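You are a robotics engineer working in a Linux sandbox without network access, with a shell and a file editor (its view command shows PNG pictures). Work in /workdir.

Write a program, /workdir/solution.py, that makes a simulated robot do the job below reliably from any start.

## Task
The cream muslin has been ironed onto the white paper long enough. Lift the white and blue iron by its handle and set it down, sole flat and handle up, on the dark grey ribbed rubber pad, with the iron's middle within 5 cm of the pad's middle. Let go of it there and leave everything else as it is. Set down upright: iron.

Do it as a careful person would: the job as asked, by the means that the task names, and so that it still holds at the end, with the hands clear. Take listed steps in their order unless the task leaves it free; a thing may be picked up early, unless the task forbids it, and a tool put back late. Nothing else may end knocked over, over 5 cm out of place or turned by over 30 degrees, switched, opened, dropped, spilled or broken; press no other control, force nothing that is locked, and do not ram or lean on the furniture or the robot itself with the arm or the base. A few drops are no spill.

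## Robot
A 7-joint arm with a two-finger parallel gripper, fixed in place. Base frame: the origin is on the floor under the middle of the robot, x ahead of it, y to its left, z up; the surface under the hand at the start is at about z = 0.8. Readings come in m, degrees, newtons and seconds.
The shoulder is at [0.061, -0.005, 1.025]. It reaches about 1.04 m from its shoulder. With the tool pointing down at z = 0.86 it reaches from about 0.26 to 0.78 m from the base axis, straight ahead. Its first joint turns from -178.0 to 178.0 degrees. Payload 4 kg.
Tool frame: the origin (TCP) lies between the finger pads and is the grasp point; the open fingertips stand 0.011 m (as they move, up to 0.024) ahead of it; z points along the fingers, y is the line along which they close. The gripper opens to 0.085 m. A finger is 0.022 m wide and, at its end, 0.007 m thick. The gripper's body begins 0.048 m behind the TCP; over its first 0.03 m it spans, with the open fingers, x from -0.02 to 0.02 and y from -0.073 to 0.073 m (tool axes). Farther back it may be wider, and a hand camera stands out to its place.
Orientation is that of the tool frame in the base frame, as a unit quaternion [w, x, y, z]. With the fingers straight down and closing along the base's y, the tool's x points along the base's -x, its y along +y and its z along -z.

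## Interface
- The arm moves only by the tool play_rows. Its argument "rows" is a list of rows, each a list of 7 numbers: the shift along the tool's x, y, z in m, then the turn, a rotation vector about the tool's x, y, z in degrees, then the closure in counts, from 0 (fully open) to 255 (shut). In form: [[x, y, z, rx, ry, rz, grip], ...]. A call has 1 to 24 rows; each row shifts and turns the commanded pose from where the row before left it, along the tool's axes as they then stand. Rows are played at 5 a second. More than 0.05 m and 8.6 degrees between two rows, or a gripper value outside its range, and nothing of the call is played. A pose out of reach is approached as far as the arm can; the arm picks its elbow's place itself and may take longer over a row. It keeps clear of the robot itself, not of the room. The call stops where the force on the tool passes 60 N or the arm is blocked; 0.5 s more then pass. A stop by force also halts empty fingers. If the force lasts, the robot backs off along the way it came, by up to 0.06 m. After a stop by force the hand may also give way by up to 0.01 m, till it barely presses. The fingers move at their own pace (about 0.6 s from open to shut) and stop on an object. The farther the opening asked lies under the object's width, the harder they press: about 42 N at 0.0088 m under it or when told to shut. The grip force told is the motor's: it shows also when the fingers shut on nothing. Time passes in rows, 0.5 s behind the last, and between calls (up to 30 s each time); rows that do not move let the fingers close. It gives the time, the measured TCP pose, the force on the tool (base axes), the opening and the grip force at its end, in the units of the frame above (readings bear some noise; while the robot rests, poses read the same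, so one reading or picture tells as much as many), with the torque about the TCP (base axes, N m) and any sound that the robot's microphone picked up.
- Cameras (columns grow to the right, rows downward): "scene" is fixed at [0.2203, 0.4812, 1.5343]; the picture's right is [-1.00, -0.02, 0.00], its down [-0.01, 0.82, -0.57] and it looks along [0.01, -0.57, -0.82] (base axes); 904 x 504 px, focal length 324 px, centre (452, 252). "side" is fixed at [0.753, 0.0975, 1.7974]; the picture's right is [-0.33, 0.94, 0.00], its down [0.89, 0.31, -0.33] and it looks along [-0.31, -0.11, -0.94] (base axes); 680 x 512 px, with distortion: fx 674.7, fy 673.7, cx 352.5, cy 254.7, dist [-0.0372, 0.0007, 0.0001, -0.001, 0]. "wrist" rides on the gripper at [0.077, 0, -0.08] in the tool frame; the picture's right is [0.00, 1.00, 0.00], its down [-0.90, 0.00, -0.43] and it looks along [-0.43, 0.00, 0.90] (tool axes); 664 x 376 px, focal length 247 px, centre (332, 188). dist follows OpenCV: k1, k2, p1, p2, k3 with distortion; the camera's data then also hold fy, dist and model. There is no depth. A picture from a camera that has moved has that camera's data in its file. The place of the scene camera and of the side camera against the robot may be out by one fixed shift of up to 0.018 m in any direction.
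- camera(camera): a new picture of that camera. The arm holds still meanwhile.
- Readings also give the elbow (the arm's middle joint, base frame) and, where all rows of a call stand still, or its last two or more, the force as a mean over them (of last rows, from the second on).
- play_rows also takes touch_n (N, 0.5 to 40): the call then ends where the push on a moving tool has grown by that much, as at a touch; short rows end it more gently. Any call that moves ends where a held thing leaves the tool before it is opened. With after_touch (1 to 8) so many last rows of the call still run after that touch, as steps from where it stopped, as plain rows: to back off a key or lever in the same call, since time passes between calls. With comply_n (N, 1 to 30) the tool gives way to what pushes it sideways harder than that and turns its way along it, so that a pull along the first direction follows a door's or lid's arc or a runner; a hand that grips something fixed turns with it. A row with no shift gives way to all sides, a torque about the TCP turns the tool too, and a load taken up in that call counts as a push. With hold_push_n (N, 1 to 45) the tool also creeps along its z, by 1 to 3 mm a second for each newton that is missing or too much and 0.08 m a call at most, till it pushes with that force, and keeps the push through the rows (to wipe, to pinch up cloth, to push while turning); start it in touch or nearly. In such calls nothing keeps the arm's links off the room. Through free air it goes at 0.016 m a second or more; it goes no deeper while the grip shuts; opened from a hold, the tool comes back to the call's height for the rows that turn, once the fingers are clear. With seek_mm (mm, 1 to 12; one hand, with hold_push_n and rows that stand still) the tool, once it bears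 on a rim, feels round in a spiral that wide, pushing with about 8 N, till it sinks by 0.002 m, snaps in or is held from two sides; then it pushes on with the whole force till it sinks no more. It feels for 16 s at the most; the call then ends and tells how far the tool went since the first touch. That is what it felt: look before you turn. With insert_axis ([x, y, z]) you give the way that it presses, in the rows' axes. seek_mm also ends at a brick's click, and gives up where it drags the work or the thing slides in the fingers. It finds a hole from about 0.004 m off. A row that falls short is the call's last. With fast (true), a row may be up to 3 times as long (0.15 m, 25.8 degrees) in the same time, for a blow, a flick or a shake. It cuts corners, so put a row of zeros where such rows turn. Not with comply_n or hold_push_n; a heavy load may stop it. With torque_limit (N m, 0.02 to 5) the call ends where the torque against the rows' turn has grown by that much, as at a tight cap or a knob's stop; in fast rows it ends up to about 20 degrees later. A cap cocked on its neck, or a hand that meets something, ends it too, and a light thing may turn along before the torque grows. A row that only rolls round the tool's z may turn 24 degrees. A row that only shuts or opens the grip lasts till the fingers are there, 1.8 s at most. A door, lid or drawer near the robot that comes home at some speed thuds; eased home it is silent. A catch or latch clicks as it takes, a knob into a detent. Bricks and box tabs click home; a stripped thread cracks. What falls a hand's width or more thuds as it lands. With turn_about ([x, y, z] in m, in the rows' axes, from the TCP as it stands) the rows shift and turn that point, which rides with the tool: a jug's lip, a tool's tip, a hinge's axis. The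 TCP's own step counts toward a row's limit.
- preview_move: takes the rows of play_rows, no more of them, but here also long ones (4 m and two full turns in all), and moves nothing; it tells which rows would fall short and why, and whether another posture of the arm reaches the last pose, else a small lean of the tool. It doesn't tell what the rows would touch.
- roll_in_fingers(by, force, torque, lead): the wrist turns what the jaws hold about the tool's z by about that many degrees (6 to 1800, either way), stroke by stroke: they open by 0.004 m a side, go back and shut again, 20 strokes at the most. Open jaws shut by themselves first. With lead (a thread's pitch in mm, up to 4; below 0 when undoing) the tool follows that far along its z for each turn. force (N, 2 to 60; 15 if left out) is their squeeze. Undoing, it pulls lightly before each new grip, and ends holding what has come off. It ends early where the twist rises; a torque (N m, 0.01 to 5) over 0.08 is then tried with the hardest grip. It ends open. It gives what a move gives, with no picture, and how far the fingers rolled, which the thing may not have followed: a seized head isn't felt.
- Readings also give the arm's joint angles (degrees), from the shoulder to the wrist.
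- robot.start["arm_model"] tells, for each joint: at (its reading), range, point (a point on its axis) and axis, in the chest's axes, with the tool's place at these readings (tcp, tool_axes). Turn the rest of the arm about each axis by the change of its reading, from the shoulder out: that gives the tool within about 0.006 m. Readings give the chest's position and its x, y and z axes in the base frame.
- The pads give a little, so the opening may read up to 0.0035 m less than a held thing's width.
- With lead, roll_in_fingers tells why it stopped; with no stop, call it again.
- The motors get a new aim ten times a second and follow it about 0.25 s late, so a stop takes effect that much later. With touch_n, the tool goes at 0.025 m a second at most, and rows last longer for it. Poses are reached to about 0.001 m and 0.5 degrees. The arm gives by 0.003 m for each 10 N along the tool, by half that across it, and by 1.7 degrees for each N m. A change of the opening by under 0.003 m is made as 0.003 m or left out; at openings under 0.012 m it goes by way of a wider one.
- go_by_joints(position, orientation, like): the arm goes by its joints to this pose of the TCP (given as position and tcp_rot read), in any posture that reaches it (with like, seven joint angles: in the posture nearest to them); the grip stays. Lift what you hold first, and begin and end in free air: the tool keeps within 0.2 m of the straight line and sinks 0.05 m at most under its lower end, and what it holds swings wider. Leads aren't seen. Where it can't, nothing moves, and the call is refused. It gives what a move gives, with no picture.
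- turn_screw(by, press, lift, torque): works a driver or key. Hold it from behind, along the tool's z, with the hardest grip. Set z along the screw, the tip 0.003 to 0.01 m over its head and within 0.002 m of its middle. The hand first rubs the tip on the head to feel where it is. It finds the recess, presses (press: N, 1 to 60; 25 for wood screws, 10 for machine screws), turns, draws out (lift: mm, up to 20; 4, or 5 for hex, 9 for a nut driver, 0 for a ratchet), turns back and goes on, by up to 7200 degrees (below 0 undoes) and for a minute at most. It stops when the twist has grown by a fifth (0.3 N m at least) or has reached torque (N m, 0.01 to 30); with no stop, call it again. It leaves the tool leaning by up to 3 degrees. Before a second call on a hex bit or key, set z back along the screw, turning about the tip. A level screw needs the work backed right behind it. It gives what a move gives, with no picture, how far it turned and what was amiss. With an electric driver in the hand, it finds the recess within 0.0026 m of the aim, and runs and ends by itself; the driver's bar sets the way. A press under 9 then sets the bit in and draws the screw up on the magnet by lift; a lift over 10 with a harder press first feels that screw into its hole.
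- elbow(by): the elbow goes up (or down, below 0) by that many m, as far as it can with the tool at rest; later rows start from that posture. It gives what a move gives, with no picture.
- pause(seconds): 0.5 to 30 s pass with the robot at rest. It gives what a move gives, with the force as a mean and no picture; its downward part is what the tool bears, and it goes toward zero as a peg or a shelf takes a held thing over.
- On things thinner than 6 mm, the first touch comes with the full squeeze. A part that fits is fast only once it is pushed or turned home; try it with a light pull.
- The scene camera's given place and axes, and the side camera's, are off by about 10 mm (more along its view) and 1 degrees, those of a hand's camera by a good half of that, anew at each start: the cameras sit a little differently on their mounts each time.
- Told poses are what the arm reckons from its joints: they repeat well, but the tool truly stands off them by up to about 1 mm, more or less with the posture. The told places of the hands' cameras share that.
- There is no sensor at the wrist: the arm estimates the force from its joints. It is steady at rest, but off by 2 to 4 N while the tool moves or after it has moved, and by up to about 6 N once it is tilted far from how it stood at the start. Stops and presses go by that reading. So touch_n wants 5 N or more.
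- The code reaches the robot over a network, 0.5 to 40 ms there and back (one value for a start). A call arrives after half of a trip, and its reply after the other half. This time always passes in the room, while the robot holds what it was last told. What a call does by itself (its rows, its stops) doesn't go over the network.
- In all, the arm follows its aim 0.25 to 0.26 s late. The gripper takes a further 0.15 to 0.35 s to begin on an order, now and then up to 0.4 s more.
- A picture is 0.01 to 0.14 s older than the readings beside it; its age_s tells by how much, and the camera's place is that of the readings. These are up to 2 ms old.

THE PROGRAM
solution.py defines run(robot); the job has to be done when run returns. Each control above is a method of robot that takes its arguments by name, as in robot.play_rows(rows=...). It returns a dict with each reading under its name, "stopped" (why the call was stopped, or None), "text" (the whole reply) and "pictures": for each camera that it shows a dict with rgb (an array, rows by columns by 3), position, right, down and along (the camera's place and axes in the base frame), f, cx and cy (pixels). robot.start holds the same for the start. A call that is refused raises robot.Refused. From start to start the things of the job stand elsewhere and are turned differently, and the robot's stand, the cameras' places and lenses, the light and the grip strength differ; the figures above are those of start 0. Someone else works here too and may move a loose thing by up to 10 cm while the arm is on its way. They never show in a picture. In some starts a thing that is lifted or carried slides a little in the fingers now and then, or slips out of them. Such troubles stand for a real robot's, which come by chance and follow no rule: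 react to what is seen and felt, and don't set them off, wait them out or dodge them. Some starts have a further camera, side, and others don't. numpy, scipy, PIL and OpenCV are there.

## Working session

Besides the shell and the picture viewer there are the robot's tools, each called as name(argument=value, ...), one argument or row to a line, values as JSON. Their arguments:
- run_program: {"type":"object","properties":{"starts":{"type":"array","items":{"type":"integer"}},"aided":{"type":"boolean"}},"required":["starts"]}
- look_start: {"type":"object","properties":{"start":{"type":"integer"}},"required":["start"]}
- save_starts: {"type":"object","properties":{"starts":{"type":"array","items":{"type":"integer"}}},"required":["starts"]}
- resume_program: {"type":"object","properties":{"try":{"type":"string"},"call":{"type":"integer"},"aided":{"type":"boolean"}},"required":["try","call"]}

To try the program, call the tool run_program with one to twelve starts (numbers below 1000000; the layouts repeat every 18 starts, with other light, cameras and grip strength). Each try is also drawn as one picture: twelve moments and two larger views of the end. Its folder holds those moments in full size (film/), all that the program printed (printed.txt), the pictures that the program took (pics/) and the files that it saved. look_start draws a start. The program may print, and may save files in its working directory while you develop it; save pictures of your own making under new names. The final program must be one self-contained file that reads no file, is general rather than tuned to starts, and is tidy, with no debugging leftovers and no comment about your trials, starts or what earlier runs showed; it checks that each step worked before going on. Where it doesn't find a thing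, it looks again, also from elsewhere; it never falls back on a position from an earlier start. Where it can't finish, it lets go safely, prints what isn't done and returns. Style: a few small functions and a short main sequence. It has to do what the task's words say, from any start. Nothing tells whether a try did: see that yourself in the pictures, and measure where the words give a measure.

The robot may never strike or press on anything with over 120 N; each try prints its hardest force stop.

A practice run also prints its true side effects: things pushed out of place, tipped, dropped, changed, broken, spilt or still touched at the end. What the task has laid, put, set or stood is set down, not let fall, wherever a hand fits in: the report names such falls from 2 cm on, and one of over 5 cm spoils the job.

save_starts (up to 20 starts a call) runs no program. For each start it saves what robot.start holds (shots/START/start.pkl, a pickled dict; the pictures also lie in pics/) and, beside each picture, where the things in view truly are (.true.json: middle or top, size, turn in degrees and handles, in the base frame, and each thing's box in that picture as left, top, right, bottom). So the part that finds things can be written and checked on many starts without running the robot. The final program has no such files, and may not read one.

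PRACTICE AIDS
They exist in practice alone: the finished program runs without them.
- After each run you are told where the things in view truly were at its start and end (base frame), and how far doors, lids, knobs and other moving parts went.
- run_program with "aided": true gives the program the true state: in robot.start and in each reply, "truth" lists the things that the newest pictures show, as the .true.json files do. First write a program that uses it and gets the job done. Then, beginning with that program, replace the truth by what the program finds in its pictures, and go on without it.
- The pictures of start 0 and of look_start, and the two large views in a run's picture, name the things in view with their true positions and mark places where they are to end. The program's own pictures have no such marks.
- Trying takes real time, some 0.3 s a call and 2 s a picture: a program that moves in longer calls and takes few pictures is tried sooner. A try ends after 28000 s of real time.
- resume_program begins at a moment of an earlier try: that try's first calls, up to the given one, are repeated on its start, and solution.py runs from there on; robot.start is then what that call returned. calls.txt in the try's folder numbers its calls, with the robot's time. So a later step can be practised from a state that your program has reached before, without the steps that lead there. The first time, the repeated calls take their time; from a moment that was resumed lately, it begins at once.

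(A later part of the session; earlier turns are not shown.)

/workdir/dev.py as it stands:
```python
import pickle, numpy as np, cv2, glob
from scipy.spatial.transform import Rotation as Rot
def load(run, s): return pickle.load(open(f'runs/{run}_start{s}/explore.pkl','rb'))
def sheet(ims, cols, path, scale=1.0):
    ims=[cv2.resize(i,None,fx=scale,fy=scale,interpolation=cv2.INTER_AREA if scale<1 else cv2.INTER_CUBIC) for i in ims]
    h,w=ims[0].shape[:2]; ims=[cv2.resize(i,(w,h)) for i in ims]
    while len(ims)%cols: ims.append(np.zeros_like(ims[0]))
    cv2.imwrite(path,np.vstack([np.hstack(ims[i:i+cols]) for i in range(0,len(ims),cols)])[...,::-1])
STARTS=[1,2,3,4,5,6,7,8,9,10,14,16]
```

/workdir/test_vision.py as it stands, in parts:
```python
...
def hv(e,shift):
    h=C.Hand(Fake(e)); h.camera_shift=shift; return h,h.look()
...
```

run_program(
  starts=[18,21,25,26,27,28,29,30,31,32,33,34],
  aided=true,
)

```text
start 18: the program ran to its end; ended at 50 s after 39 calls; force stops 0; side effects: none; picture: runs/007_start18/film.png
truly, at the start (base frame, m): iron middle [0.607, 0.212, 0.88], turned -103.0 degrees; silicone iron rest top [0.605, -0.225, 0.806], turned -90.0 degrees; steam dial middle [0.597, 0.169, 0.945], turned to 0.0 degrees (shut 0.0, open 120.0); spray button middle [0.593, 0.15, 0.943], slid to -0.0 (shut 0.0, open 0.005); filler flap middle [0.59, 0.138, 0.914], turned to 0.0 degrees (shut 0.0, open 125.0); grey power button middle [0.627, 0.294, 0.931], slid to -0.0 (shut 0.0, open 0.002); heat dial middle [0.61, 0.226, 0.885], turned to 0.0 degrees (shut 0.0, open 270.0); wool pressing mat middle [0.65, 0.203, 0.81], turned -90.0 degrees; cream muslin middle [0.663, 0.211, 0.817], its own corners [[0.554, 0.352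, 0.817], [0.561, 0.069, 0.817], [0.77, 0.074, 0.817], [0.765, 0.35, 0.817]], 100% lying open; torn freezer paper middle [0.659, 0.232, 0.817], its own corners [[0.533, 0.379, 0.818], [0.528, 0.028, 0.818], [0.793, 0.059, 0.818], [0.779, 0.453, 0.818]], 100% lying open; towel middle [0.66, 0.208, 0.802], its own corners [[0.439, 0.548, 0.802], [0.442, -0.13, 0.802], [0.881, -0.135, 0.802], [0.878, 0.547, 0.802]], 100% lying open
truly, at the end (base frame, m): iron middle [0.61, -0.22, 0.87], turned -1.0 degrees; silicone iron rest top [0.605, -0.225, 0.806], turned -90.0 degrees; grey power button middle [0.526, -0.217, 0.92], slid to -0.0 (shut 0.0, open 0.002); steam dial middle [0.655, -0.221, 0.935], turned to 0.0 degrees (shut 0.0, open 120.0); spray button middle [0.674, -0.221, 0.933], slid to -0.0 (shut 0.0, open 0.005); heat dial middle [0.596, -0.22, 0.874], turned to 0.0 degrees (shut 0.0, open 270.0); filler flap middle [0.686, -0.221, 0.903], turned to 0.0 degrees (shut 0.0, open 125.0); wool pressing mat middle [0.65, 0.203, 0.81], turned -90.0 degrees; cream muslin middle [0.662, 0.211, 0.817], its own corners [[0.554, 0.352, 0.817], [0.561, 0.068, 0.817], [0.77, 0.074, 0.817], [0.765, 0.35, 0.817]], 100% lying open; silicone iron rest middle [0.605, -0.225, 0.803], turned 0.0 degrees; towel middle [0.66, 0.208, 0.802], its own corners [[0.441, 0.546, 0.802], [0.442, -0.13, 0.802], [0.881, -0.135, 0.802], [0.878, 0.547, 0.802]], 100% lying open; torn freezer paper middle [0.659, 0.231, 0.817], its own corners [[0.533, 0.379, 0.818], [0.528, 0.028, 0.818], [0.793, 0.059, 0.819], [0.779, 0.453, 0.818]], 100% lying open
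truly, parts that move: steam dial turns from 0 (shut) to 120 (open) degrees: 0 at the start, 0 to 0 on the way, 0 at the end; spray button slides from 0 (shut) to 5 (open) mm: -0 at the start, -0 to -0 on the way, -0 at the end; filler flap turns from 0 (shut) to 125 (open) degrees: 0 at the start, 0 to 0 on the way, 0 at the end; grey power button slides from 0 (shut) to 2 (open) mm: -0 at the start, -0 to -0 on the way, -0 at the end; heat dial turns from 0 (shut) to 270 (open) degrees: 0 at the start, 0 to 0 on the way, 0 at the end; dial turns from 0 (shut) to 355 (open) degrees: 0 at the start, 0 to 0 on the way, 0 at the end; trigger turns from 0 (shut) to 17 (open) degrees: -0 at the start, -0 to -0 on the way, -0 at the end
The iron stands on the pad.

start 21: the program ran to its end; ended at 46 s after 39 calls; force stops 0; side effects: none; picture: runs/007_start21/film.png
truly, at the start (base frame, m): iron middle [0.607, 0.212, 0.88], turned -102.0 degrees; silicone iron rest top [0.605, -0.225, 0.806], turned -90.0 degrees; steam dial middle [0.597, 0.169, 0.945], turned to 0.0 degrees (shut 0.0, open 120.0); grey power button middle [0.627, 0.294, 0.931], slid to -0.0 (shut 0.0, open 0.002); spray button middle [0.593, 0.15, 0.943], slid to -0.0 (shut 0.0, open 0.005); heat dial middle [0.61, 0.226, 0.885], turned to 0.0 degrees (shut 0.0, open 270.0); filler flap middle [0.59, 0.138, 0.914], turned to 0.0 degrees (shut 0.0, open 125.0); torn freezer paper middle [0.659, 0.232, 0.817], its own corners [[0.533, 0.379, 0.818], [0.528, 0.028, 0.818], [0.793, 0.06, 0.818], [0.779, 0.453, 0.818]], 100% lying open; wool pressing mat middle [0.65, 0.204, 0.81], turned -90.0 degrees; cream muslin middle [0.663, 0.211, 0.817], its own corners [[0.554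, 0.352, 0.817], [0.561, 0.069, 0.817], [0.77, 0.074, 0.817], [0.765, 0.35, 0.817]], 100% lying open; towel middle [0.66, 0.208, 0.802], its own corners [[0.439, 0.548, 0.802], [0.442, -0.13, 0.802], [0.881, -0.135, 0.802], [0.878, 0.547, 0.802]], 100% lying open
truly, at the end (base frame, m): iron middle [0.6, -0.214, 0.87], turned -1.0 degrees; silicone iron rest top [0.605, -0.225, 0.806], turned -90.0 degrees; grey power button middle [0.516, -0.211, 0.92], slid to -0.0 (shut 0.0, open 0.002); steam dial middle [0.645, -0.215, 0.935], turned to 0.0 degrees (shut 0.0, open 120.0); spray button middle [0.664, -0.215, 0.933], slid to -0.0 (shut 0.0, open 0.005); heat dial middle [0.586, -0.214, 0.874], turned to 0.0 degrees (shut 0.0, open 270.0); filler flap middle [0.676, -0.215, 0.903], turned to 0.0 degrees (shut 0.0, open 125.0); wool pressing mat middle [0.65, 0.203, 0.81], turned -90.0 degrees; cream muslin middle [0.663, 0.211, 0.817], its own corners [[0.554, 0.353, 0.817], [0.561, 0.069, 0.817], [0.77, 0.074, 0.817], [0.765, 0.35, 0.817]], 100% lying open; silicone iron rest middle [0.605, -0.225, 0.803], turned 0.0 degrees; towel middle [0.66, 0.208, 0.802], its own corners [[0.441, 0.546, 0.802], [0.442, -0.13, 0.802], [0.881, -0.135, 0.802], [0.878, 0.547, 0.802]], 100% lying open; torn freezer paper middle [0.659, 0.232, 0.817], its own corners [[0.533, 0.379, 0.818], [0.528, 0.028, 0.818], [0.793, 0.06, 0.819], [0.779, 0.453, 0.818]], 100% lying open
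truly, parts that move: steam dial turns from 0 (shut) to 120 (open) degrees: 0 at the start, 0 to 0 on the way, 0 at the end; grey power button slides from 0 (shut) to 2 (open) mm: -0 at the start, -0 to -0 on the way, -0 at the end; spray button slides from 0 (shut) to 5 (open) mm: -0 at the start, -0 to -0 on the way, -0 at the end; heat dial turns from 0 (shut) to 270 (open) degrees: 0 at the start, 0 to 0 on the way, 0 at the end; filler flap turns from 0 (shut) to 125 (open) degrees: 0 at the start, 0 to 0 on the way, 0 at the end; dial turns from 0 (shut) to 355 (open) degrees: 0 at the start, 0 to 0 on the way, 0 at the end
The iron stands on the pad.

start 25: the program ran to its end; ended at 49 s after 39 calls; force stops 0; side effects: none; picture: runs/007_start25/film.png
truly, at the start (base frame, m): iron middle [0.607, 0.112, 0.88], turned -103.0 degrees; silicone iron rest top [0.605, -0.325, 0.806], turned -90.0 degrees; grey power button middle [0.627, 0.194, 0.931], slid to -0.0 (shut 0.0, open 0.002); steam dial middle [0.597, 0.069, 0.945], turned to 0.0 degrees (shut 0.0, open 120.0); spray button middle [0.593, 0.05, 0.943], slid to -0.0 (shut 0.0, open 0.005); heat dial middle [0.61, 0.126, 0.885], turned to 0.0 degrees (shut 0.0, open 270.0); filler flap middle [0.59, 0.038, 0.914], turned to 0.0 degrees (shut 0.0, open 125.0); torn freezer paper middle [0.659, 0.132, 0.817], its own corners [[0.533, 0.279, 0.818], [0.528, -0.072, 0.818], [0.793, -0.041, 0.818], [0.779, 0.353, 0.818]], 100% lying open; wool pressing mat middle [0.65, 0.103, 0.81], turned -90.0 degrees; cream muslin middle [0.663, 0.111, 0.817], its own corners [[0.554, 0.252, 0.817], [0.561, -0.031, 0.817], [0.77, -0.026, 0.817], [0.765, 0.25, 0.817]], 100% lying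 open; towel middle [0.66, 0.108, 0.802], its own corners [[0.439, 0.448, 0.802], [0.442, -0.23, 0.802], [0.881, -0.235, 0.802], [0.878, 0.447, 0.802]], 100% lying open
truly, at the end (base frame, m): iron middle [0.605, -0.321, 0.87], turned -1.0 degrees; silicone iron rest top [0.605, -0.325, 0.806], turned -90.0 degrees; wool pressing mat middle [0.65, 0.103, 0.81], turned -90.0 degrees; cream muslin middle [0.663, 0.111, 0.817], its own corners [[0.554, 0.252, 0.817], [0.561, -0.032, 0.817], [0.77, -0.026, 0.817], [0.765, 0.25, 0.817]], 100% lying open; torn freezer paper middle [0.659, 0.132, 0.817], its own corners [[0.533, 0.279, 0.818], [0.528, -0.072, 0.818], [0.793, -0.041, 0.819], [0.779, 0.353, 0.818]], 100% lying open; grey power button middle [0.521, -0.317, 0.92], slid to -0.0 (shut 0.0, open 0.002); towel middle [0.66, 0.108, 0.802], its own corners [[0.441, 0.446, 0.802], [0.442, -0.23, 0.802], [0.881, -0.235, 0.802], [0.878, 0.447, 0.802]], 100% lying open; steam dial middle [0.65, -0.321, 0.935], turned to 0.0 degrees (shut 0.0, open 120.0); spray button middle [0.669, -0.322, 0.933], slid to -0.0 (shut 0.0, open 0.005); iron cord middle [0.517, 0.257, 0.82]; heat dial middle [0.591, -0.321, 0.874], turned to 0.0 degrees (shut 0.0, open 270.0); filler flap middle [0.681, -0.322, 0.903], turned to 0.0 degrees (shut 0.0, open 125.0)
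truly, parts that move: grey power button slides from 0 (shut) to 2 (open) mm: -0 at the start, -0 to -0 on the way, -0 at the end; steam dial turns from 0 (shut) to 120 (open) degrees: 0 at the start, 0 to 0 on the way, 0 at the end; spray button slides from 0 (shut) to 5 (open) mm: -0 at the start, -0 to -0 on the way, -0 at the end; heat dial turns from 0 (shut) to 270 (open) degrees: 0 at the start, 0 to 0 on the way, 0 at the end; filler flap turns from 0 (shut) to 125 (open) degrees: 0 at the start, 0 to 0 on the way, 0 at the end; dial turns from 0 (shut) to 355 (open) degrees: 0 at the start, 0 to 0 on the way, 0 at the end; trigger turns from 0 (shut) to 17 (open) degrees: -0 at the start, -0 to -0 on the way, -0 at the end
The iron stands on the pad.

start 26: the program ran to its end; ended at 50 s after 39 calls; force stops 0; side effects: none; picture: runs/007_start26/film.png
truly, at the start (base frame, m): iron middle [0.607, 0.162, 0.88], turned -103.0 degrees; silicone iron rest top [0.605, -0.275, 0.806], turned -90.0 degrees; grey power button middle [0.627, 0.244, 0.931], slid to -0.0 (shut 0.0, open 0.002); steam dial middle [0.597, 0.119, 0.945], turned to 0.0 degrees (shut 0.0, open 120.0); spray button middle [0.593, 0.1, 0.943], slid to -0.0 (shut 0.0, open 0.005); heat dial middle [0.61, 0.176, 0.885], turned to 0.0 degrees (shut 0.0, open 270.0); filler flap middle [0.59, 0.088, 0.914], turned to 0.0 degrees (shut 0.0, open 125.0); torn freezer paper middle [0.659, 0.182, 0.817], its own corners [[0.533, 0.329, 0.818], [0.528, -0.022, 0.818], [0.793, 0.009, 0.818], [0.779, 0.403, 0.818]], 100% lying open; cream muslin middle [0.663, 0.161, 0.817], its own corners [[0.554, 0.302, 0.817], [0.561, 0.019, 0.817], [0.77, 0.024, 0.817], [0.765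, 0.3, 0.817]], 100% lying open; wool pressing mat middle [0.65, 0.153, 0.81], turned -90.0 degrees; towel middle [0.66, 0.158, 0.802], its own corners [[0.439, 0.498, 0.802], [0.442, -0.18, 0.802], [0.881, -0.185, 0.802], [0.878, 0.497, 0.802]], 100% lying open
truly, at the end (base frame, m): iron middle [0.607, -0.276, 0.87], turned 0.0 degrees; silicone iron rest top [0.605, -0.275, 0.806], turned -90.0 degrees; grey power button middle [0.522, -0.274, 0.92], slid to -0.0 (shut 0.0, open 0.002); steam dial middle [0.651, -0.275, 0.935], turned to 0.0 degrees (shut 0.0, open 120.0); spray button middle [0.671, -0.275, 0.933], slid to -0.0 (shut 0.0, open 0.005); wool pressing mat middle [0.65, 0.153, 0.81], turned -90.0 degrees; cream muslin middle [0.663, 0.161, 0.817], its own corners [[0.554, 0.302, 0.817], [0.561, 0.018, 0.817], [0.77, 0.024, 0.817], [0.765, 0.3, 0.817]], 100% lying open; heat dial middle [0.592, -0.276, 0.874], turned to 0.0 degrees (shut 0.0, open 270.0); filler flap middle [0.683, -0.275, 0.903], turned to 0.0 degrees (shut 0.0, open 125.0); torn freezer paper middle [0.659, 0.181, 0.817], its own corners [[0.533, 0.329, 0.818], [0.528, -0.022, 0.818], [0.794, 0.009, 0.819], [0.779, 0.403, 0.818]], 100% lying open; towel middle [0.66, 0.158, 0.802], its own corners [[0.441, 0.496, 0.802], [0.442, -0.18, 0.802], [0.881, -0.185, 0.802], [0.878, 0.497, 0.802]], 100% lying open
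truly, parts that move: grey power button slides from 0 (shut) to 2 (open) mm: -0 at the start, -0 to -0 on the way, -0 at the end; steam dial turns from 0 (shut) to 120 (open) degrees: 0 at the start, 0 to 0 on the way, 0 at the end; spray button slides from 0 (shut) to 5 (open) mm: -0 at the start, -0 to -0 on the way, -0 at the end; heat dial turns from 0 (shut) to 270 (open) degrees: 0 at the start, 0 to 0 on the way, 0 at the end; filler flap turns from 0 (shut) to 125 (open) degrees: 0 at the start, 0 to 0 on the way, 0 at the end; dial turns from 0 (shut) to 355 (open) degrees: 0 at the start, 0 to 0 on the way, 0 at the end; trigger turns from 0 (shut) to 17 (open) degrees: -0 at the start, -0 to -0 on the way, -0 at the end
The iron stands on the pad.

start 27: the program ran to its end; ended at 58 s after 48 calls; force stops 0; side effects: none; picture: runs/007_start27/film.png
truly, at the start (base frame, m): iron middle [0.607, 0.112, 0.88], turned -102.0 degrees; silicone iron rest top [0.605, -0.325, 0.806], turned -90.0 degrees; spray button middle [0.593, 0.05, 0.943], slid to -0.0 (shut 0.0, open 0.005); steam dial middle [0.597, 0.069, 0.945], turned to 0.0 degrees (shut 0.0, open 120.0); filler flap middle [0.59, 0.038, 0.914], turned to 0.0 degrees (shut 0.0, open 125.0); heat dial middle [0.61, 0.126, 0.885], turned to 0.0 degrees (shut 0.0, open 270.0); grey power button middle [0.627, 0.194, 0.931], slid to -0.0 (shut 0.0, open 0.002); wool pressing mat middle [0.65, 0.104, 0.81], turned -90.0 degrees; cream muslin middle [0.663, 0.111, 0.817], its own corners [[0.554, 0.252, 0.817], [0.561, -0.031, 0.817], [0.77, -0.026, 0.817], [0.765, 0.25, 0.817]], 100% lying open; torn freezer paper middle [0.659, 0.132, 0.817], its own corners [[0.533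, 0.279, 0.818], [0.528, -0.072, 0.818], [0.793, -0.04, 0.818], [0.779, 0.353, 0.818]], 100% lying open; towel middle [0.66, 0.108, 0.802], its own corners [[0.439, 0.448, 0.802], [0.442, -0.23, 0.802], [0.881, -0.235, 0.802], [0.878, 0.447, 0.802]], 100% lying open
truly, at the end (base frame, m): iron middle [0.61, -0.32, 0.87], turned 0.0 degrees; silicone iron rest top [0.605, -0.325, 0.806], turned -90.0 degrees; cream muslin middle [0.661, 0.111, 0.817], its own corners [[0.552, 0.252, 0.817], [0.56, -0.031, 0.817], [0.769, -0.025, 0.817], [0.763, 0.25, 0.817]], 100% lying open; wool pressing mat middle [0.649, 0.104, 0.81], turned -90.0 degrees; torn freezer paper middle [0.658, 0.132, 0.817], its own corners [[0.532, 0.28, 0.818], [0.528, -0.072, 0.818], [0.793, -0.04, 0.819], [0.777, 0.353, 0.818]], 100% lying open; towel middle [0.66, 0.108, 0.802], its own corners [[0.442, 0.447, 0.802], [0.442, -0.23, 0.802], [0.881, -0.235, 0.802], [0.878, 0.447, 0.802]], 100% lying open; grey power button middle [0.525, -0.318, 0.92], slid to -0.0 (shut 0.0, open 0.002); steam dial middle [0.654, -0.32, 0.935], turned to 0.0 degrees (shut 0.0, open 120.0); iron cord middle [0.513, 0.252, 0.82]; spray button middle [0.674, -0.32, 0.933], slid to -0.0 (shut 0.0, open 0.005); heat dial middle [0.595, -0.32, 0.874], turned to 0.0 degrees (shut 0.0, open 270.0); filler flap middle [0.686, -0.32, 0.903], turned to 0.0 degrees (shut 0.0, open 125.0)
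truly, parts that move: spray button slides from 0 (shut) to 5 (open) mm: -0 at the start, -0 to -0 on the way, -0 at the end; steam dial turns from 0 (shut) to 120 (open) degrees: 0 at the start, 0 to 0 on the way, 0 at the end; filler flap turns from 0 (shut) to 125 (open) degrees: 0 at the start, 0 to 0 on the way, 0 at the end; heat dial turns from 0 (shut) to 270 (open) degrees: 0 at the start, 0 to 0 on the way, 0 at the end; grey power button slides from 0 (shut) to 2 (open) mm: -0 at the start, -0 to -0 on the way, -0 at the end; dial turns from 0 (shut) to 355 (open) degrees: 0 at the start, 0 to 0 on the way, 0 at the end; trigger turns from 0 (shut) to 17 (open) degrees: -0 at the start, -0 to -0 on the way, -0 at the end
Starting over: the iron does not hang in the fingers.
The iron stands on the pad.

start 28: the program ran to its end; ended at 79 s after 70 calls; force stops 0; side effects: none; picture: runs/007_start28/film.png
truly, at the start (base frame, m): iron middle [0.607, 0.162, 0.88], turned -103.0 degrees; silicone iron rest top [0.605, -0.275, 0.806], turned -90.0 degrees; wooden clapper middle [0.575, -0.415, 0.821], turned 3.0 degrees; silicone iron rest middle [0.605, -0.275, 0.803], turned 0.0 degrees; filling cup middle [0.51, -0.535, 0.847], turned 90.0 degrees; trigger middle [0.66, -0.507, 0.95], turned to -0.0 degrees (shut 0.0, open 17.0)
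truly, at the end (base frame, m): iron middle [0.604, -0.278, 0.87], turned -1.0 degrees; silicone iron rest top [0.605, -0.275, 0.806], turned -90.0 degrees; grey power button middle [0.519, -0.275, 0.92], slid to -0.0 (shut 0.0, open 0.002); steam dial middle [0.648, -0.279, 0.935], turned to 0.0 degrees (shut 0.0, open 120.0); spray button middle [0.668, -0.28, 0.933], slid to -0.0 (shut 0.0, open 0.005); wool pressing mat middle [0.649, 0.153, 0.81], turned -90.0 degrees; cream muslin middle [0.66, 0.158, 0.817], its own corners [[0.554, 0.302, 0.817], [0.557, 0.019, 0.817], [0.766, 0.02, 0.817], [0.765, 0.296, 0.817]], 100% lying open; heat dial middle [0.589, -0.278, 0.874], turned to 0.0 degrees (shut 0.0, open 270.0); torn freezer paper middle [0.657, 0.18, 0.817], its own corners [[0.533, 0.329, 0.818], [0.526, -0.022, 0.818], [0.791, 0.007, 0.819], [0.779, 0.401, 0.818]], 100% lying open; filler flap middle [0.68, -0.28, 0.903], turned to 0.0 degrees (shut 0.0, open 125.0); towel middle [0.66, 0.158, 0.802], its own corners [[0.441, 0.497, 0.802], [0.442, -0.18, 0.802], [0.881, -0.185, 0.802], [0.878, 0.497, 0.802]], 100% lying open
truly, parts that move: trigger turns from 0 (shut) to 17 (open) degrees: -0 at the start, -0 to -0 on the way, -0 at the end; spray button slides from 0 (shut) to 5 (open) mm: -0 at the start, -0 to -0 on the way, -0 at the end; steam dial turns from 0 (shut) to 120 (open) degrees: 0 at the start, 0 to 0 on the way, 0 at the end; filler flap turns from 0 (shut) to 125 (open) degrees: 0 at the start, 0 to 0 on the way, 0 at the end; heat dial turns from 0 (shut) to 270 (open) degrees: 0 at the start, 0 to 0 on the way, 0 at the end; grey power button slides from 0 (shut) to 2 (open) mm: -0 at the start, -0 to -0 on the way, -0 at the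 end; dial turns from 0 (shut) to 355 (open) degrees: 0 at the start, 0 to 0 on the way, 0 at the end
Starting over: the iron does not hang in the fingers.
Starting over: the iron does not hang in the fingers.
Starting over: the iron does not hang in the fingers.
The iron stands on the pad.

start 29: the program ran to its end; ended at 31 s after 15 calls; force stops 0; side effects: none; picture: runs/007_start29/film.png
truly, at the start (base frame, m): iron middle [0.607, 0.112, 0.88], turned -103.0 degrees; silicone iron rest top [0.605, -0.325, 0.806], turned -90.0 degrees; spray button middle [0.593, 0.05, 0.943], slid to -0.0 (shut 0.0, open 0.005); filler flap middle [0.59, 0.038, 0.914], turned to 0.0 degrees (shut 0.0, open 125.0); steam dial middle [0.597, 0.069, 0.945], turned to 0.0 degrees (shut 0.0, open 120.0); silicone iron rest middle [0.605, -0.325, 0.803], turned 0.0 degrees; heat dial middle [0.61, 0.126, 0.885], turned to 0.0 degrees (shut 0.0, open 270.0)
truly, at the end (base frame, m): iron middle [0.607, 0.112, 0.88], turned -103.0 degrees; silicone iron rest top [0.605, -0.325, 0.806], turned -90.0 degrees; spray button middle [0.593, 0.05, 0.943], slid to -0.0 (shut 0.0, open 0.005); steam dial middle [0.597, 0.069, 0.945], turned to 0.0 degrees (shut 0.0, open 120.0); filler flap middle [0.59, 0.038, 0.914], turned to 0.0 degrees (shut 0.0, open 125.0); heat dial middle [0.61, 0.126, 0.885], turned to 0.0 degrees (shut 0.0, open 270.0); grey power button middle [0.627, 0.194, 0.931], slid to -0.0 (shut 0.0, open 0.002); wool pressing mat middle [0.65, 0.103, 0.81], turned -90.0 degrees; cream muslin middle [0.663, 0.111, 0.817], its own corners [[0.554, 0.252, 0.817], [0.561, -0.031, 0.817], [0.77, -0.026, 0.817], [0.765, 0.25, 0.817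]], 100% lying open; torn freezer paper middle [0.659, 0.132, 0.817], its own corners [[0.533, 0.279, 0.818], [0.528, -0.072, 0.818], [0.793, -0.041, 0.818], [0.779, 0.353, 0.818]], 100% lying open; towel middle [0.66, 0.108, 0.802], its own corners [[0.439, 0.448, 0.802], [0.442, -0.23, 0.802], [0.881, -0.235, 0.802], [0.878, 0.447, 0.802]], 100% lying open
truly, parts that move: spray button slides from 0 (shut) to 5 (open) mm: -0 at the start, -0 to -0 on the way, -0 at the end; filler flap turns from 0 (shut) to 125 (open) degrees: 0 at the start, 0 to 0 on the way, 0 at the end; steam dial turns from 0 (shut) to 120 (open) degrees: 0 at the start, 0 to 0 on the way, 0 at the end; heat dial turns from 0 (shut) to 270 (open) degrees: 0 at the start, 0 to 0 on the way, 0 at the end; grey power button slides from 0 (shut) to 2 (open) mm: -0 at the start, -0 to -0 on the way, -0 at the end; trigger turns from 0 (shut) to 17 (open) degrees: -0 at the start, -0 to -0 on the way, -0 at the end
Not done: the iron is not known to stand on the pad, as the pad could not be made out.

start 30: the program ran to its end; ended at 50 s after 39 calls; force stops 0; side effects: none; picture: runs/007_start30/film.png
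truly, at the start (base frame, m): iron middle [0.607, 0.162, 0.88], turned -103.0 degrees; silicone iron rest top [0.605, -0.275, 0.806], turned -90.0 degrees; spray button middle [0.593, 0.1, 0.943], slid to -0.0 (shut 0.0, open 0.005); steam dial middle [0.597, 0.119, 0.945], turned to 0.0 degrees (shut 0.0, open 120.0); filler flap middle [0.59, 0.088, 0.914], turned to 0.0 degrees (shut 0.0, open 125.0); heat dial middle [0.61, 0.176, 0.885], turned to 0.0 degrees (shut 0.0, open 270.0); grey power button middle [0.627, 0.244, 0.931], slid to -0.0 (shut 0.0, open 0.002); wool pressing mat middle [0.65, 0.153, 0.81], turned -90.0 degrees; cream muslin middle [0.663, 0.161, 0.817], its own corners [[0.554, 0.302, 0.817], [0.561, 0.019, 0.817], [0.77, 0.024, 0.817], [0.765, 0.3, 0.817]], 100% lying open; towel middle [0.66, 0.158, 0.802], its own corners [[0.439, 0.498, 0.802], [0.442, -0.18, 0.802], [0.881, -0.185, 0.802], [0.878, 0.497, 0.802]], 100% lying open; torn freezer paper middle [0.659, 0.182, 0.817], its own corners [[0.533, 0.329, 0.818], [0.528, -0.022, 0.818], [0.793, 0.009, 0.818], [0.779, 0.403, 0.818]], 100% lying open; silicone iron rest middle [0.605, -0.275, 0.803], turned 0.0 degrees
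truly, at the end (base frame, m): iron middle [0.61, -0.271, 0.87], turned -1.0 degrees; silicone iron rest top [0.605, -0.275, 0.806], turned -90.0 degrees; grey power button middle [0.525, -0.268, 0.92], slid to -0.0 (shut 0.0, open 0.002); steam dial middle [0.654, -0.271, 0.935], turned to 0.0 degrees (shut 0.0, open 120.0); spray button middle [0.673, -0.272, 0.933], slid to -0.0 (shut 0.0, open 0.005); heat dial middle [0.595, -0.271, 0.874], turned to 0.0 degrees (shut 0.0, open 270.0); wool pressing mat middle [0.65, 0.153, 0.81], turned -90.0 degrees; cream muslin middle [0.662, 0.161, 0.817], its own corners [[0.554, 0.302, 0.817], [0.561, 0.019, 0.817], [0.77, 0.024, 0.817], [0.765, 0.3, 0.817]], 100% lying open; filler flap middle [0.686, -0.272, 0.903], turned to 0.0 degrees (shut 0.0, open 125.0); torn freezer paper middle [0.659, 0.182, 0.817], its own corners [[0.533, 0.329, 0.818], [0.528, -0.022, 0.818], [0.793, 0.009, 0.819], [0.779, 0.403, 0.818]], 100% lying open; towel middle [0.66, 0.158, 0.802], its own corners [[0.441, 0.496, 0.802], [0.442, -0.18, 0.802], [0.881, -0.185, 0.802], [0.878, 0.497, 0.802]], 100% lying open
truly, parts that move: spray button slides from 0 (shut) to 5 (open) mm: -0 at the start, -0 to -0 on the way, -0 at the end; steam dial turns from 0 (shut) to 120 (open) degrees: 0 at the start, 0 to 0 on the way, 0 at the end; filler flap turns from 0 (shut) to 125 (open) degrees: 0 at the start, 0 to 0 on the way, 0 at the end; heat dial turns from 0 (shut) to 270 (open) degrees: 0 at the start, 0 to 0 on the way, 0 at the end; grey power button slides from 0 (shut) to 2 (open) mm: -0 at the start, -0 to -0 on the way, -0 at the end; dial turns from 0 (shut) to 355 (open) degrees: 0 at the start, 0 to 0 on the way, 0 at the end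; trigger turns from 0 (shut) to 17 (open) degrees: -0 at the start, -0 to -0 on the way, -0 at the end
The iron stands on the pad.

start 31: the program ran to its end; ended at 50 s after 39 calls; force stops 0; side effects: none; picture: runs/007_start31/film.png
truly, at the start (base frame, m): iron middle [0.607, 0.112, 0.88], turned -102.0 degrees; silicone iron rest top [0.605, -0.325, 0.806], turned -90.0 degrees; grey power button middle [0.627, 0.194, 0.931], slid to -0.0 (shut 0.0, open 0.002); steam dial middle [0.597, 0.069, 0.945], turned to 0.0 degrees (shut 0.0, open 120.0); spray button middle [0.593, 0.05, 0.943], slid to -0.0 (shut 0.0, open 0.005); heat dial middle [0.61, 0.126, 0.885], turned to 0.0 degrees (shut 0.0, open 270.0); filler flap middle [0.59, 0.038, 0.914], turned to 0.0 degrees (shut 0.0, open 125.0); torn freezer paper middle [0.659, 0.132, 0.817], its own corners [[0.533, 0.279, 0.818], [0.528, -0.072, 0.818], [0.793, -0.04, 0.818], [0.779, 0.353, 0.818]], 100% lying open; wool pressing mat middle [0.65, 0.104, 0.81], turned -90.0 degrees; cream muslin middle [0.663, 0.111, 0.817], its own corners [[0.554, 0.252, 0.817], [0.561, -0.031, 0.817], [0.77, -0.026, 0.817], [0.765, 0.25, 0.817]], 100% lying open; towel middle [0.66, 0.108, 0.802], its own corners [[0.439, 0.448, 0.802], [0.442, -0.23, 0.802], [0.881, -0.235, 0.802], [0.878, 0.447, 0.802]], 100% lying open
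truly, at the end (base frame, m): iron middle [0.602, -0.316, 0.87], turned -1.0 degrees; silicone iron rest top [0.605, -0.325, 0.806], turned -90.0 degrees; wool pressing mat middle [0.65, 0.103, 0.81], turned -90.0 degrees; cream muslin middle [0.663, 0.111, 0.817], its own corners [[0.554, 0.252, 0.817], [0.561, -0.031, 0.817], [0.77, -0.026, 0.817], [0.765, 0.25, 0.817]], 100% lying open; torn freezer paper middle [0.659, 0.132, 0.817], its own corners [[0.533, 0.279, 0.818], [0.528, -0.072, 0.818], [0.793, -0.04, 0.819], [0.779, 0.353, 0.818]], 100% lying open; grey power button middle [0.517, -0.313, 0.92], slid to -0.0 (shut 0.0, open 0.002); towel middle [0.66, 0.108, 0.802], its own corners [[0.441, 0.446, 0.802], [0.442, -0.23, 0.802], [0.881, -0.235, 0.802], [0.878, 0.447, 0.802]], 100% lying open; steam dial middle [0.646, -0.317, 0.935], turned to 0.0 degrees (shut 0.0, open 120.0); spray button middle [0.665, -0.317, 0.933], slid to -0.0 (shut 0.0, open 0.005); iron cord middle [0.51, 0.255, 0.82]; heat dial middle [0.587, -0.316, 0.874], turned to 0.0 degrees (shut 0.0, open 270.0); filler flap middle [0.678, -0.317, 0.903], turned to 0.0 degrees (shut 0.0, open 125.0)
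truly, parts that move: grey power button slides from 0 (shut) to 2 (open) mm: -0 at the start, -0 to -0 on the way, -0 at the end; steam dial turns from 0 (shut) to 120 (open) degrees: 0 at the start, 0 to 0 on the way, 0 at the end; spray button slides from 0 (shut) to 5 (open) mm: -0 at the start, -0 to -0 on the way, -0 at the end; heat dial turns from 0 (shut) to 270 (open) degrees: 0 at the start, 0 to 0 on the way, 0 at the end; filler flap turns from 0 (shut) to 125 (open) degrees: 0 at the start, 0 to 0 on the way, 0 at the end; dial turns from 0 (shut) to 355 (open) degrees: 0 at the start, 0 to 0 on the way, 0 at the end; trigger turns from 0 (shut) to 17 (open) degrees: -0 at the start, -0 to -0 on the way, -0 at the end
The iron stands on the pad.

start 32: the program ran to its end; ended at 65 s after 54 calls; force stops 0; side effects: none; picture: runs/007_start32/film.png
truly, at the start (base frame, m): iron middle [0.607, 0.162, 0.88], turned -102.0 degrees; silicone iron rest top [0.605, -0.275, 0.806], turned -90.0 degrees
truly, at the end (base frame, m): iron middle [0.605, -0.261, 0.87], turned -1.0 degrees; silicone iron rest top [0.605, -0.275, 0.806], turned -90.0 degrees; grey power button middle [0.52, -0.257, 0.92], slid to -0.0 (shut 0.0, open 0.002); steam dial middle [0.649, -0.261, 0.935], turned to 0.0 degrees (shut 0.0, open 120.0); spray button middle [0.668, -0.262, 0.933], slid to -0.0 (shut 0.0, open 0.005); heat dial middle [0.59, -0.26, 0.874], turned to 0.0 degrees (shut 0.0, open 270.0); filler flap middle [0.681, -0.262, 0.903], turned to 0.0 degrees (shut 0.0, open 125.0); wool pressing mat middle [0.65, 0.154, 0.81], turned -90.0 degrees; cream muslin middle [0.662, 0.161, 0.817], its own corners [[0.554, 0.303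, 0.817], [0.561, 0.019, 0.817], [0.77, 0.024, 0.817], [0.764, 0.3, 0.817]], 100% lying open; torn freezer paper middle [0.659, 0.182, 0.817], its own corners [[0.533, 0.33, 0.818], [0.528, -0.022, 0.818], [0.793, 0.01, 0.819], [0.778, 0.403, 0.818]], 100% lying open; towel middle [0.66, 0.158, 0.802], its own corners [[0.441, 0.497, 0.802], [0.442, -0.18, 0.802], [0.881, -0.185, 0.802], [0.878, 0.497, 0.802]], 100% lying open
truly, parts that move: spray button slides from 0 (shut) to 5 (open) mm: -0 at the start, -0 to -0 on the way, -0 at the end; steam dial turns from 0 (shut) to 120 (open) degrees: 0 at the start, 0 to 0 on the way, 0 at the end; filler flap turns from 0 (shut) to 125 (open) degrees: 0 at the start, 0 to 0 on the way, 0 at the end; heat dial turns from 0 (shut) to 270 (open) degrees: 0 at the start, 0 to 0 on the way, 0 at the end; grey power button slides from 0 (shut) to 2 (open) mm: -0 at the start, -0 to -0 on the way, -0 at the end; dial turns from 0 (shut) to 355 (open) degrees: 0 at the start, 0 to 0 on the way, 0 at the end; trigger turns from 0 (shut) to 17 (open) degrees: -0 at the start, -0 to -0 on the way, -0 at the end
Starting over: the iron slides in the fingers and needs a new grip.
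The iron stands on the pad.

start 33: the program ran to its end; ended at 48 s after 38 calls; force stops 0; side effects: none; picture: runs/007_start33/film.png
truly, at the start (base frame, m): iron middle [0.607, 0.162, 0.88], turned -102.0 degrees; silicone iron rest top [0.605, -0.275, 0.806], turned -90.0 degrees; spray button middle [0.593, 0.1, 0.943], slid to -0.0 (shut 0.0, open 0.005); filler flap middle [0.59, 0.088, 0.914], turned to 0.0 degrees (shut 0.0, open 125.0); steam dial middle [0.597, 0.119, 0.945], turned to 0.0 degrees (shut 0.0, open 120.0); heat dial middle [0.61, 0.176, 0.885], turned to 0.0 degrees (shut 0.0, open 270.0); silicone iron rest middle [0.605, -0.275, 0.803], turned 0.0 degrees; grey power button middle [0.627, 0.244, 0.931], slid to -0.0 (shut 0.0, open 0.002); wool pressing mat middle [0.65, 0.154, 0.81], turned -90.0 degrees; cream muslin middle [0.663, 0.161, 0.817], its own corners [[0.554, 0.302, 0.817], [0.561, 0.019, 0.817], [0.77, 0.024, 0.817], [0.765, 0.3, 0.817]], 100% lying open
truly, at the end (base frame, m): iron middle [0.612, -0.27, 0.87], turned 0.0 degrees; silicone iron rest top [0.605, -0.275, 0.806], turned -90.0 degrees; grey power button middle [0.527, -0.268, 0.92], slid to -0.0 (shut 0.0, open 0.002); steam dial middle [0.656, -0.271, 0.935], turned to 0.0 degrees (shut 0.0, open 120.0); spray button middle [0.676, -0.271, 0.933], slid to -0.0 (shut 0.0, open 0.005); heat dial middle [0.597, -0.27, 0.874], turned to 0.0 degrees (shut 0.0, open 270.0); wool pressing mat middle [0.65, 0.153, 0.81], turned -90.0 degrees; cream muslin middle [0.662, 0.161, 0.817], its own corners [[0.554, 0.302, 0.817], [0.561, 0.019, 0.817], [0.77, 0.024, 0.817], [0.765, 0.3, 0.817]], 100% lying open; filler flap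 middle [0.688, -0.271, 0.903], turned to 0.0 degrees (shut 0.0, open 125.0); torn freezer paper middle [0.659, 0.182, 0.817], its own corners [[0.533, 0.329, 0.818], [0.528, -0.022, 0.818], [0.793, 0.01, 0.819], [0.779, 0.403, 0.818]], 100% lying open; towel middle [0.66, 0.158, 0.802], its own corners [[0.441, 0.496, 0.802], [0.442, -0.18, 0.802], [0.881, -0.185, 0.802], [0.878, 0.497, 0.802]], 100% lying open
truly, parts that move: spray button slides from 0 (shut) to 5 (open) mm: -0 at the start, -0 to -0 on the way, -0 at the end; filler flap turns from 0 (shut) to 125 (open) degrees: 0 at the start, 0 to 0 on the way, 0 at the end; steam dial turns from 0 (shut) to 120 (open) degrees: 0 at the start, 0 to 0 on the way, 0 at the end; heat dial turns from 0 (shut) to 270 (open) degrees: 0 at the start, 0 to 0 on the way, 0 at the end; grey power button slides from 0 (shut) to 2 (open) mm: -0 at the start, -0 to -0 on the way, -0 at the end; dial turns from 0 (shut) to 355 (open) degrees: 0 at the start, 0 to 0 on the way, 0 at the end; trigger turns from 0 (shut) to 17 (open) degrees: -0 at the start, -0 to -0 on the way, -0 at the end
The iron stands on the pad.

start 34: the program ran to its end; ended at 48 s after 38 calls; force stops 0; side effects: none; picture: runs/007_start34/film.png
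truly, at the start (base frame, m): iron middle [0.607, 0.162, 0.88], turned -103.0 degrees; silicone iron rest top [0.605, -0.275, 0.806], turned -90.0 degrees; spray button middle [0.593, 0.1, 0.943], slid to -0.0 (shut 0.0, open 0.005); steam dial middle [0.597, 0.119, 0.945], turned to 0.0 degrees (shut 0.0, open 120.0); filler flap middle [0.59, 0.088, 0.914], turned to 0.0 degrees (shut 0.0, open 125.0); heat dial middle [0.61, 0.176, 0.885], turned to 0.0 degrees (shut 0.0, open 270.0); grey power button middle [0.627, 0.244, 0.931], slid to -0.0 (shut 0.0, open 0.002)
truly, at the end (base frame, m): iron middle [0.606, -0.266, 0.87], turned 0.0 degrees; silicone iron rest top [0.605, -0.275, 0.806], turned -90.0 degrees; grey power button middle [0.521, -0.264, 0.92], slid to -0.0 (shut 0.0, open 0.002); steam dial middle [0.65, -0.266, 0.935], turned to 0.0 degrees (shut 0.0, open 120.0); spray button middle [0.669, -0.266, 0.933], slid to -0.0 (shut 0.0, open 0.005); heat dial middle [0.591, -0.266, 0.874], turned to 0.0 degrees (shut 0.0, open 270.0); wool pressing mat middle [0.65, 0.153, 0.81], turned -90.0 degrees; cream muslin middle [0.662, 0.16, 0.817], its own corners [[0.554, 0.302, 0.817], [0.561, 0.018, 0.817], [0.77, 0.024, 0.817], [0.764, 0.3, 0.817]], 100% lying open; filler flap middle [0.682, -0.267, 0.903], turned to 0.0 degrees (shut 0.0, open 125.0); torn freezer paper middle [0.659, 0.181, 0.817], its own corners [[0.533, 0.329, 0.818], [0.528, -0.022, 0.818], [0.793, 0.009, 0.819], [0.778, 0.403, 0.818]], 100% lying open; towel middle [0.66, 0.158, 0.802], its own corners [[0.441, 0.496, 0.802], [0.442, -0.18, 0.802], [0.881, -0.185, 0.802], [0.878, 0.497, 0.802]], 100% lying open
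truly, parts that move: spray button slides from 0 (shut) to 5 (open) mm: -0 at the start, -0 to -0 on the way, -0 at the end; steam dial turns from 0 (shut) to 120 (open) degrees: 0 at the start, 0 to 0 on the way, 0 at the end; filler flap turns from 0 (shut) to 125 (open) degrees: 0 at the start, 0 to 0 on the way, 0 at the end; heat dial turns from 0 (shut) to 270 (open) degrees: 0 at the start, 0 to 0 on the way, 0 at the end; grey power button slides from 0 (shut) to 2 (open) mm: -0 at the start, -0 to -0 on the way, -0 at the end; dial turns from 0 (shut) to 355 (open) degrees: 0 at the start, 0 to 0 on the way, 0 at the end; trigger turns from 0 (shut) to 17 (open) degrees: -0 at the start, -0 to -0 on the way, -0 at the end
The iron stands on the pad.
```

```bash
cd /workdir && python3 show.py 007
```

```text
18 t 49.7 grip 36 in [  8.   0. -10.] -> [ 7.  0. -4.] sunk [0, 0, 0, 0, 3, 3, 3, 8, 5] tilt 2 pitch 0 rel tilt 1 Fz 1.5 end [5. 5.] -1.0 0 padmoved False
21 t 45.8 grip 37 in [ 8. -0. -8.] -> [ 8. -0. -5.] sunk [0, -2, 0, 0, 5, 5, 5, 5, 5] tilt 3 pitch -1 rel tilt 2 Fz -1.7 end [-5. 11.] -1.0 0 padmoved False
25 t 49.0 grip 37 in [ 3. -1. -6.] -> [4. 1. 3.] sunk [0, 4, 4, 7, 6, 6, 6, 6, 6] tilt 1 pitch 0 rel tilt 0 Fz 2.1 end [0. 4.] -1.0 0 padmoved False
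26 t 50.5 grip 33 in [ 5.  0. -8.] -> [ 6. -1. -8.] sunk [0, 0, 0, 1, 0, 0, 0, 0, 0] tilt 1 pitch 0 rel tilt 0 Fz 0.2 end [ 2. -1.] 0.0 0 padmoved False
27 t 58.3 grip 35 in [ 8.  0. -9.] -> [ 8. -1. -0.] sunk [0, 0, 0, 8, 6, 6, 6, 6, 6] tilt 3 pitch -2 rel tilt 0 Fz 3.7 end [5. 5.] 0.0 0 padmoved False
28 t 78.6 grip 32 in [  4.   1. -10.] -> [ 4.  0. -1.] sunk [0, 0, 0, -1, -1, 4, 7, 6, 7] tilt 1 pitch 0 rel tilt 1 Fz -0.9 end [-1. -3.] -1.0 0 padmoved FalseTraceback (most recent call last):
  File "/workdir/show.py", line 26, in <module>
    for d in sorted(glob.glob(f'runs/{sys.argv[1]}_start*'),key=lambda d:int(d.split('start')[-1])): brief(sys.argv[1],int(d.split('start')[-1]))
                                                                                                     ~~~~~^^^^^^^^^^^^^^^^^^^^^^^^^^^^^^^^^^^^^^^
  File "/workdir/show.py", line 21, in brief
    op=[e for e,n in zip(L,L[1:]) if e['r']['opening']<0.05 and n['r']['opening']>0.05][-1]
       ~~~~~~~~~~~~~~~~~~~~~~~~~~~~~~~~~~~~~~~~~~~~~~~~~~~~~~~~~~~~~~~~~~~~~~~~~~~~~~~~^^^^
IndexError: list index out of range
```

```bash
cd /workdir && python3 show.py d 007 29; python3 show.py d 007 28 11 50 | grep -v cam; echo; python3 show.py d 007 27 11 30 | grep -v cam
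cat > t7.py <<'E'
from test_vision import *
L=load('007',29); sh=[v for e in L for n,v in e.get('found',[]) if n=='camera_error'][0]
ims=[]
for e in [e for e in L if e['tag']=='camera'][1:4]:
    h,v=hv(e,sh); ims.append(np.uint8(v['rgb']))
for e in [e for e in L if e['tag']=='camera'][1:4]:
    h,v=hv(e,sh)
    red, green, blue = cv2.split(v["rgb"]); total = red + green + blue
    ims.append(np.uint8(np.dstack([(red - blue < 0.04 * total) , (total < 0.8 * np.percentile(total, 98)),0*red])*255))
sheet(ims,3,'tmp_down.png',0.75)
E
python3 t7.py
```

```text
0 0.0 [ 431. -159. 1145.] Fz 0.0 op 0.0851  | iron [0.607, 0.112, 0.88] -103.0 tilt 0 foot 0.817 [-179.  284.  215.]
1 0.8 [ 431. -159. 1145.] Fz -0.1 op 0.0851  | iron [0.607, 0.112, 0.88] -103.0 tilt 0 foot 0.817 [-179.  284.  215.]
2 9.0 [ 520.   -0. 1160.] Fz 0.4 op 0.0851  | iron [0.607, 0.112, 0.88] -103.0 tilt 0 foot 0.817 [   5. -125.  247.]
    3 cam [('camera_error', [-0.0, -2.0, -3.0])]
    4 cam [('find_iron', [605.0, 125.0, 939.0, -102.0]), ('find_pad', None)]
5 12.0 [ 500. -200. 1160.] Fz 1.4 op 0.0851  | iron [0.607, 0.112, 0.88] -103.0 tilt 0 foot 0.817 [  25. -325.  254.]
    6 cam [('find_iron', [604.0, 122.0, 935.0, -102.0]), ('find_pad', None)]
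7 15.6 [ 501.  200. 1159.] Fz 0.2 op 0.0851  | iron [0.607, 0.112, 0.88] -103.0 tilt 0 foot 0.817 [ 25.  75. 253.]
    8 cam [('find_iron', [604.0, 133.0, 945.0, -100.0]), ('find_pad', None)]
9 18.0 [ 400.   -1. 1161.] Fz 1.6 op 0.0851  | iron [0.607, 0.112, 0.88] -103.0 tilt 0 foot 0.817 [ 118. -126.  289.]
    10 cam [('find_iron', [600.0, 126.0, 933.0, -99.0]), ('find_pad', None)]
11 21.4 [ 380. -350. 1162.] Fz 0.4 op 0.0851  | iron [0.607, 0.112, 0.88] -103.0 tilt 0 foot 0.817 [ 138. -476.  295.]
    12 cam [('find_iron', [597.0, 112.0, 945.0, -101.0]), ('find_pad', None)]
13 27.2 [ 380.  351. 1159.] Fz 0.8 op 0.0851  | iron [0.607, 0.112, 0.88] -103.0 tilt 0 foot 0.817 [138. 226. 294.]
    14 cam [('find_iron', None), ('find_pad', None)]
15 30.7 [ 520.   -0. 1160.] Fz 0.5 op 0.0851  | iron [0.607, 0.112, 0.88] -103.0 tilt 0 foot 0.817 [   5. -124.  248.]
11 19.3 [610. 180. 920.] Fz 0.0 op 0.0292  | iron [0.605, 0.162, 0.88] -102.0 tilt 0 foot 0.817 [  4.   1. -10.]
13 20.2 [609. 181. 950.] Fz -13.1 op 0.0292  | iron [0.605, 0.163, 0.909] -102.0 tilt 0 foot 0.846 [ 5. -0. -9.]
15 22.1 [610. 120. 954.] Fz 1.7 op 0.0296  | iron [0.614, 0.1, 0.88] -79.0 tilt 0 foot 0.817 [ 7.  1. 24.]
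16 23.6 [610. 120. 952.] Fz -1.3 op 0.0852  | iron [0.613, 0.1, 0.88] -79.0 tilt 0 foot 0.817 [ 7.  0. 22.]
17 24.7 [ 610.  120. 1010.] Fz -1.3 op 0.0852  | iron [0.613, 0.1, 0.88] -79.0 tilt 0 foot 0.817 [ 7.  0. 80.]
18 25.6 [ 619.   81. 1020.] Fz 0.9 op 0.0852  | iron [0.613, 0.1, 0.88] -79.0 tilt 0 foot 0.817 [-49.   1.  83.]
20 26.9 [610. 115. 972.] Fz 0.3 op 0.0852  | iron [0.613, 0.1, 0.88] -79.0 tilt 0 foot 0.817 [ 2. -1. 42.]
22 29.6 [608. 117. 922.] Fz 1.1 op 0.0852  | iron [0.613, 0.1, 0.88] -79.0 tilt 0 foot 0.817 [ 5. -2. -8.]
23 31.1 [608. 117. 922.] Fz 0.5 op 0.0292  | iron [0.611, 0.099, 0.88] -80.0 tilt 0 foot 0.817 [ 4.  0. -8.]
25 32.0 [610. 117. 955.] Fz 11.8 op 0.0292  | iron [0.612, 0.1, 0.88] -83.0 tilt 0 foot 0.817 [ 3.  0. 25.]
26 34.2 [610. 117. 956.] Fz 0.2 op 0.0852  | iron [0.612, 0.1, 0.88] -82.0 tilt 0 foot 0.817 [ 4.  0. 26.]
27 35.3 [ 610.  117. 1006.] Fz -0.5 op 0.0852  | iron [0.612, 0.1, 0.88] -82.0 tilt 0 foot 0.817 [ 4. -0. 76.]
28 36.2 [ 616.   76. 1021.] Fz -0.9 op 0.0852  | iron [0.612, 0.1, 0.88] -82.0 tilt 0 foot 0.817 [-53.  -0.  82.]
30 37.5 [608. 117. 971.] Fz 0.3 op 0.0852  | iron [0.612, 0.1, 0.88] -82.0 tilt 0 foot 0.817 [ 4. -1. 41.]
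32 40.1 [608. 117. 923.] Fz 1.5 op 0.0852  | iron [0.612, 0.1, 0.88] -82.0 tilt 0 foot 0.817 [ 4. -1. -7.]
33 41.7 [609. 117. 923.] Fz 1.0 op 0.0292  | iron [0.61, 0.1, 0.88] -82.0 tilt 0 foot 0.817 [ 4.  1. -7.]
35 42.8 [609. 117. 952.] Fz -11.3 op 0.0292  | iron [0.61, 0.099, 0.909] -83.0 tilt 1 foot 0.845 [ 4.  1. -7.]
37 45.3 [610.  56. 966.] Fz -0.3 op 0.0 stopped in row 5: the held thing left the tool; the commande | iron [0.615, 0.048, 0.88] -64.0 tilt 0 foot 0.817 [-4. -1. 36.]
38 46.7 [610.  57. 965.] Fz -0.4 op 0.0848  | iron [0.616, 0.048, 0.88] -65.0 tilt 0 foot 0.817 [-4. -3. 35.]
39 47.8 [ 610.   56. 1010.] Fz 0.4 op 0.0848  | iron [0.616, 0.048, 0.88] -65.0 tilt 0 foot 0.817 [-4. -2. 80.]
40 48.7 [ 632.   22. 1020.] Fz -1.3 op 0.0848  | iron [0.616, 0.048, 0.88] -65.0 tilt 0 foot 0.817 [-60.  -3.  81.]
42 49.7 [ 625.   27. 1030.] Fz -1.5 op 0.0848  | iron [0.616, 0.048, 0.88] -65.0 tilt 0 foot 0.817 [-54.   0.  92.]
44 50.9 [608.  63. 972.] Fz -0.1 op 0.0848  | iron [0.616, 0.048, 0.88] -65.0 tilt 0 foot 0.817 [ 3. -1. 42.]
46 53.6 [608.  63. 922.] Fz -0.3 op 0.0848  | iron [0.616, 0.048, 0.88] -65.0 tilt 0 foot 0.817 [ 2. -1. -8.]
47 54.9 [608.  64. 922.] Fz -0.2 op 0.0292  | iron [0.614, 0.048, 0.88] -66.0 tilt 0 foot 0.817 [ 4.  0. -8.]
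49 56.0 [608.  63. 951.] Fz -12.3 op 0.0292  | iron [0.614, 0.047, 0.909] -66.0 tilt 0 foot 0.845 [ 4.  0. -8.]

11 20.2 [612. 133. 921.] Fz 1.4 op 0.0291  | iron [0.607, 0.112, 0.88] -102.0 tilt 0 foot 0.817 [ 8.  0. -9.]
13 21.1 [612. 132. 951.] Fz -8.8 op 0.0291  | iron [0.607, 0.112, 0.91] -102.0 tilt 0 foot 0.846 [ 8.  0. -9.]
15 22.8 [612.  72. 957.] Fz 8.9 op 0.0291  | iron [0.615, 0.061, 0.88] -80.0 tilt 0 foot 0.817 [-1. -1. 27.]
16 24.4 [611.  72. 952.] Fz 3.2 op 0.0851  | iron [0.615, 0.061, 0.88] -80.0 tilt 0 foot 0.817 [-1. -2. 22.]
17 25.5 [ 611.   72. 1010.] Fz 2.0 op 0.0851  | iron [0.615, 0.061, 0.88] -80.0 tilt 0 foot 0.817 [-2. -2. 80.]
18 26.4 [ 620.   32. 1021.] Fz 1.7 op 0.0851  | iron [0.615, 0.061, 0.88] -80.0 tilt 0 foot 0.817 [-57.  -1.  82.]
20 27.6 [611.  82. 973.] Fz 1.7 op 0.0851  | iron [0.615, 0.061, 0.88] -80.0 tilt 0 foot 0.817 [ 8.  1. 43.]
22 30.2 [612.  82. 922.] Fz 1.9 op 0.0851  | iron [0.615, 0.061, 0.88] -80.0 tilt 0 foot 0.817 [ 8.  1. -8.]
23 31.9 [611.  82. 923.] Fz 2.4 op 0.0291  | iron [0.615, 0.061, 0.88] -80.0 tilt 0 foot 0.817 [ 8. -0. -7.]
25 32.9 [611.  81. 952.] Fz -10.8 op 0.0291  | iron [0.614, 0.06, 0.909] -80.0 tilt 0 foot 0.845 [ 7.  0. -7.]
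27 35.4 [609.  22. 954.] Fz -10.3 op 0.0291  | iron [0.622, 0.005, 0.912] -54.0 tilt 0 foot 0.848 [ 8. -0. -7.]
29 37.1 [605. -38. 953.] Fz -8.5 op 0.0291  | iron [0.623, -0.046, 0.903] -29.0 tilt 2 foot 0.834 [ 8. -1. -1.]
```

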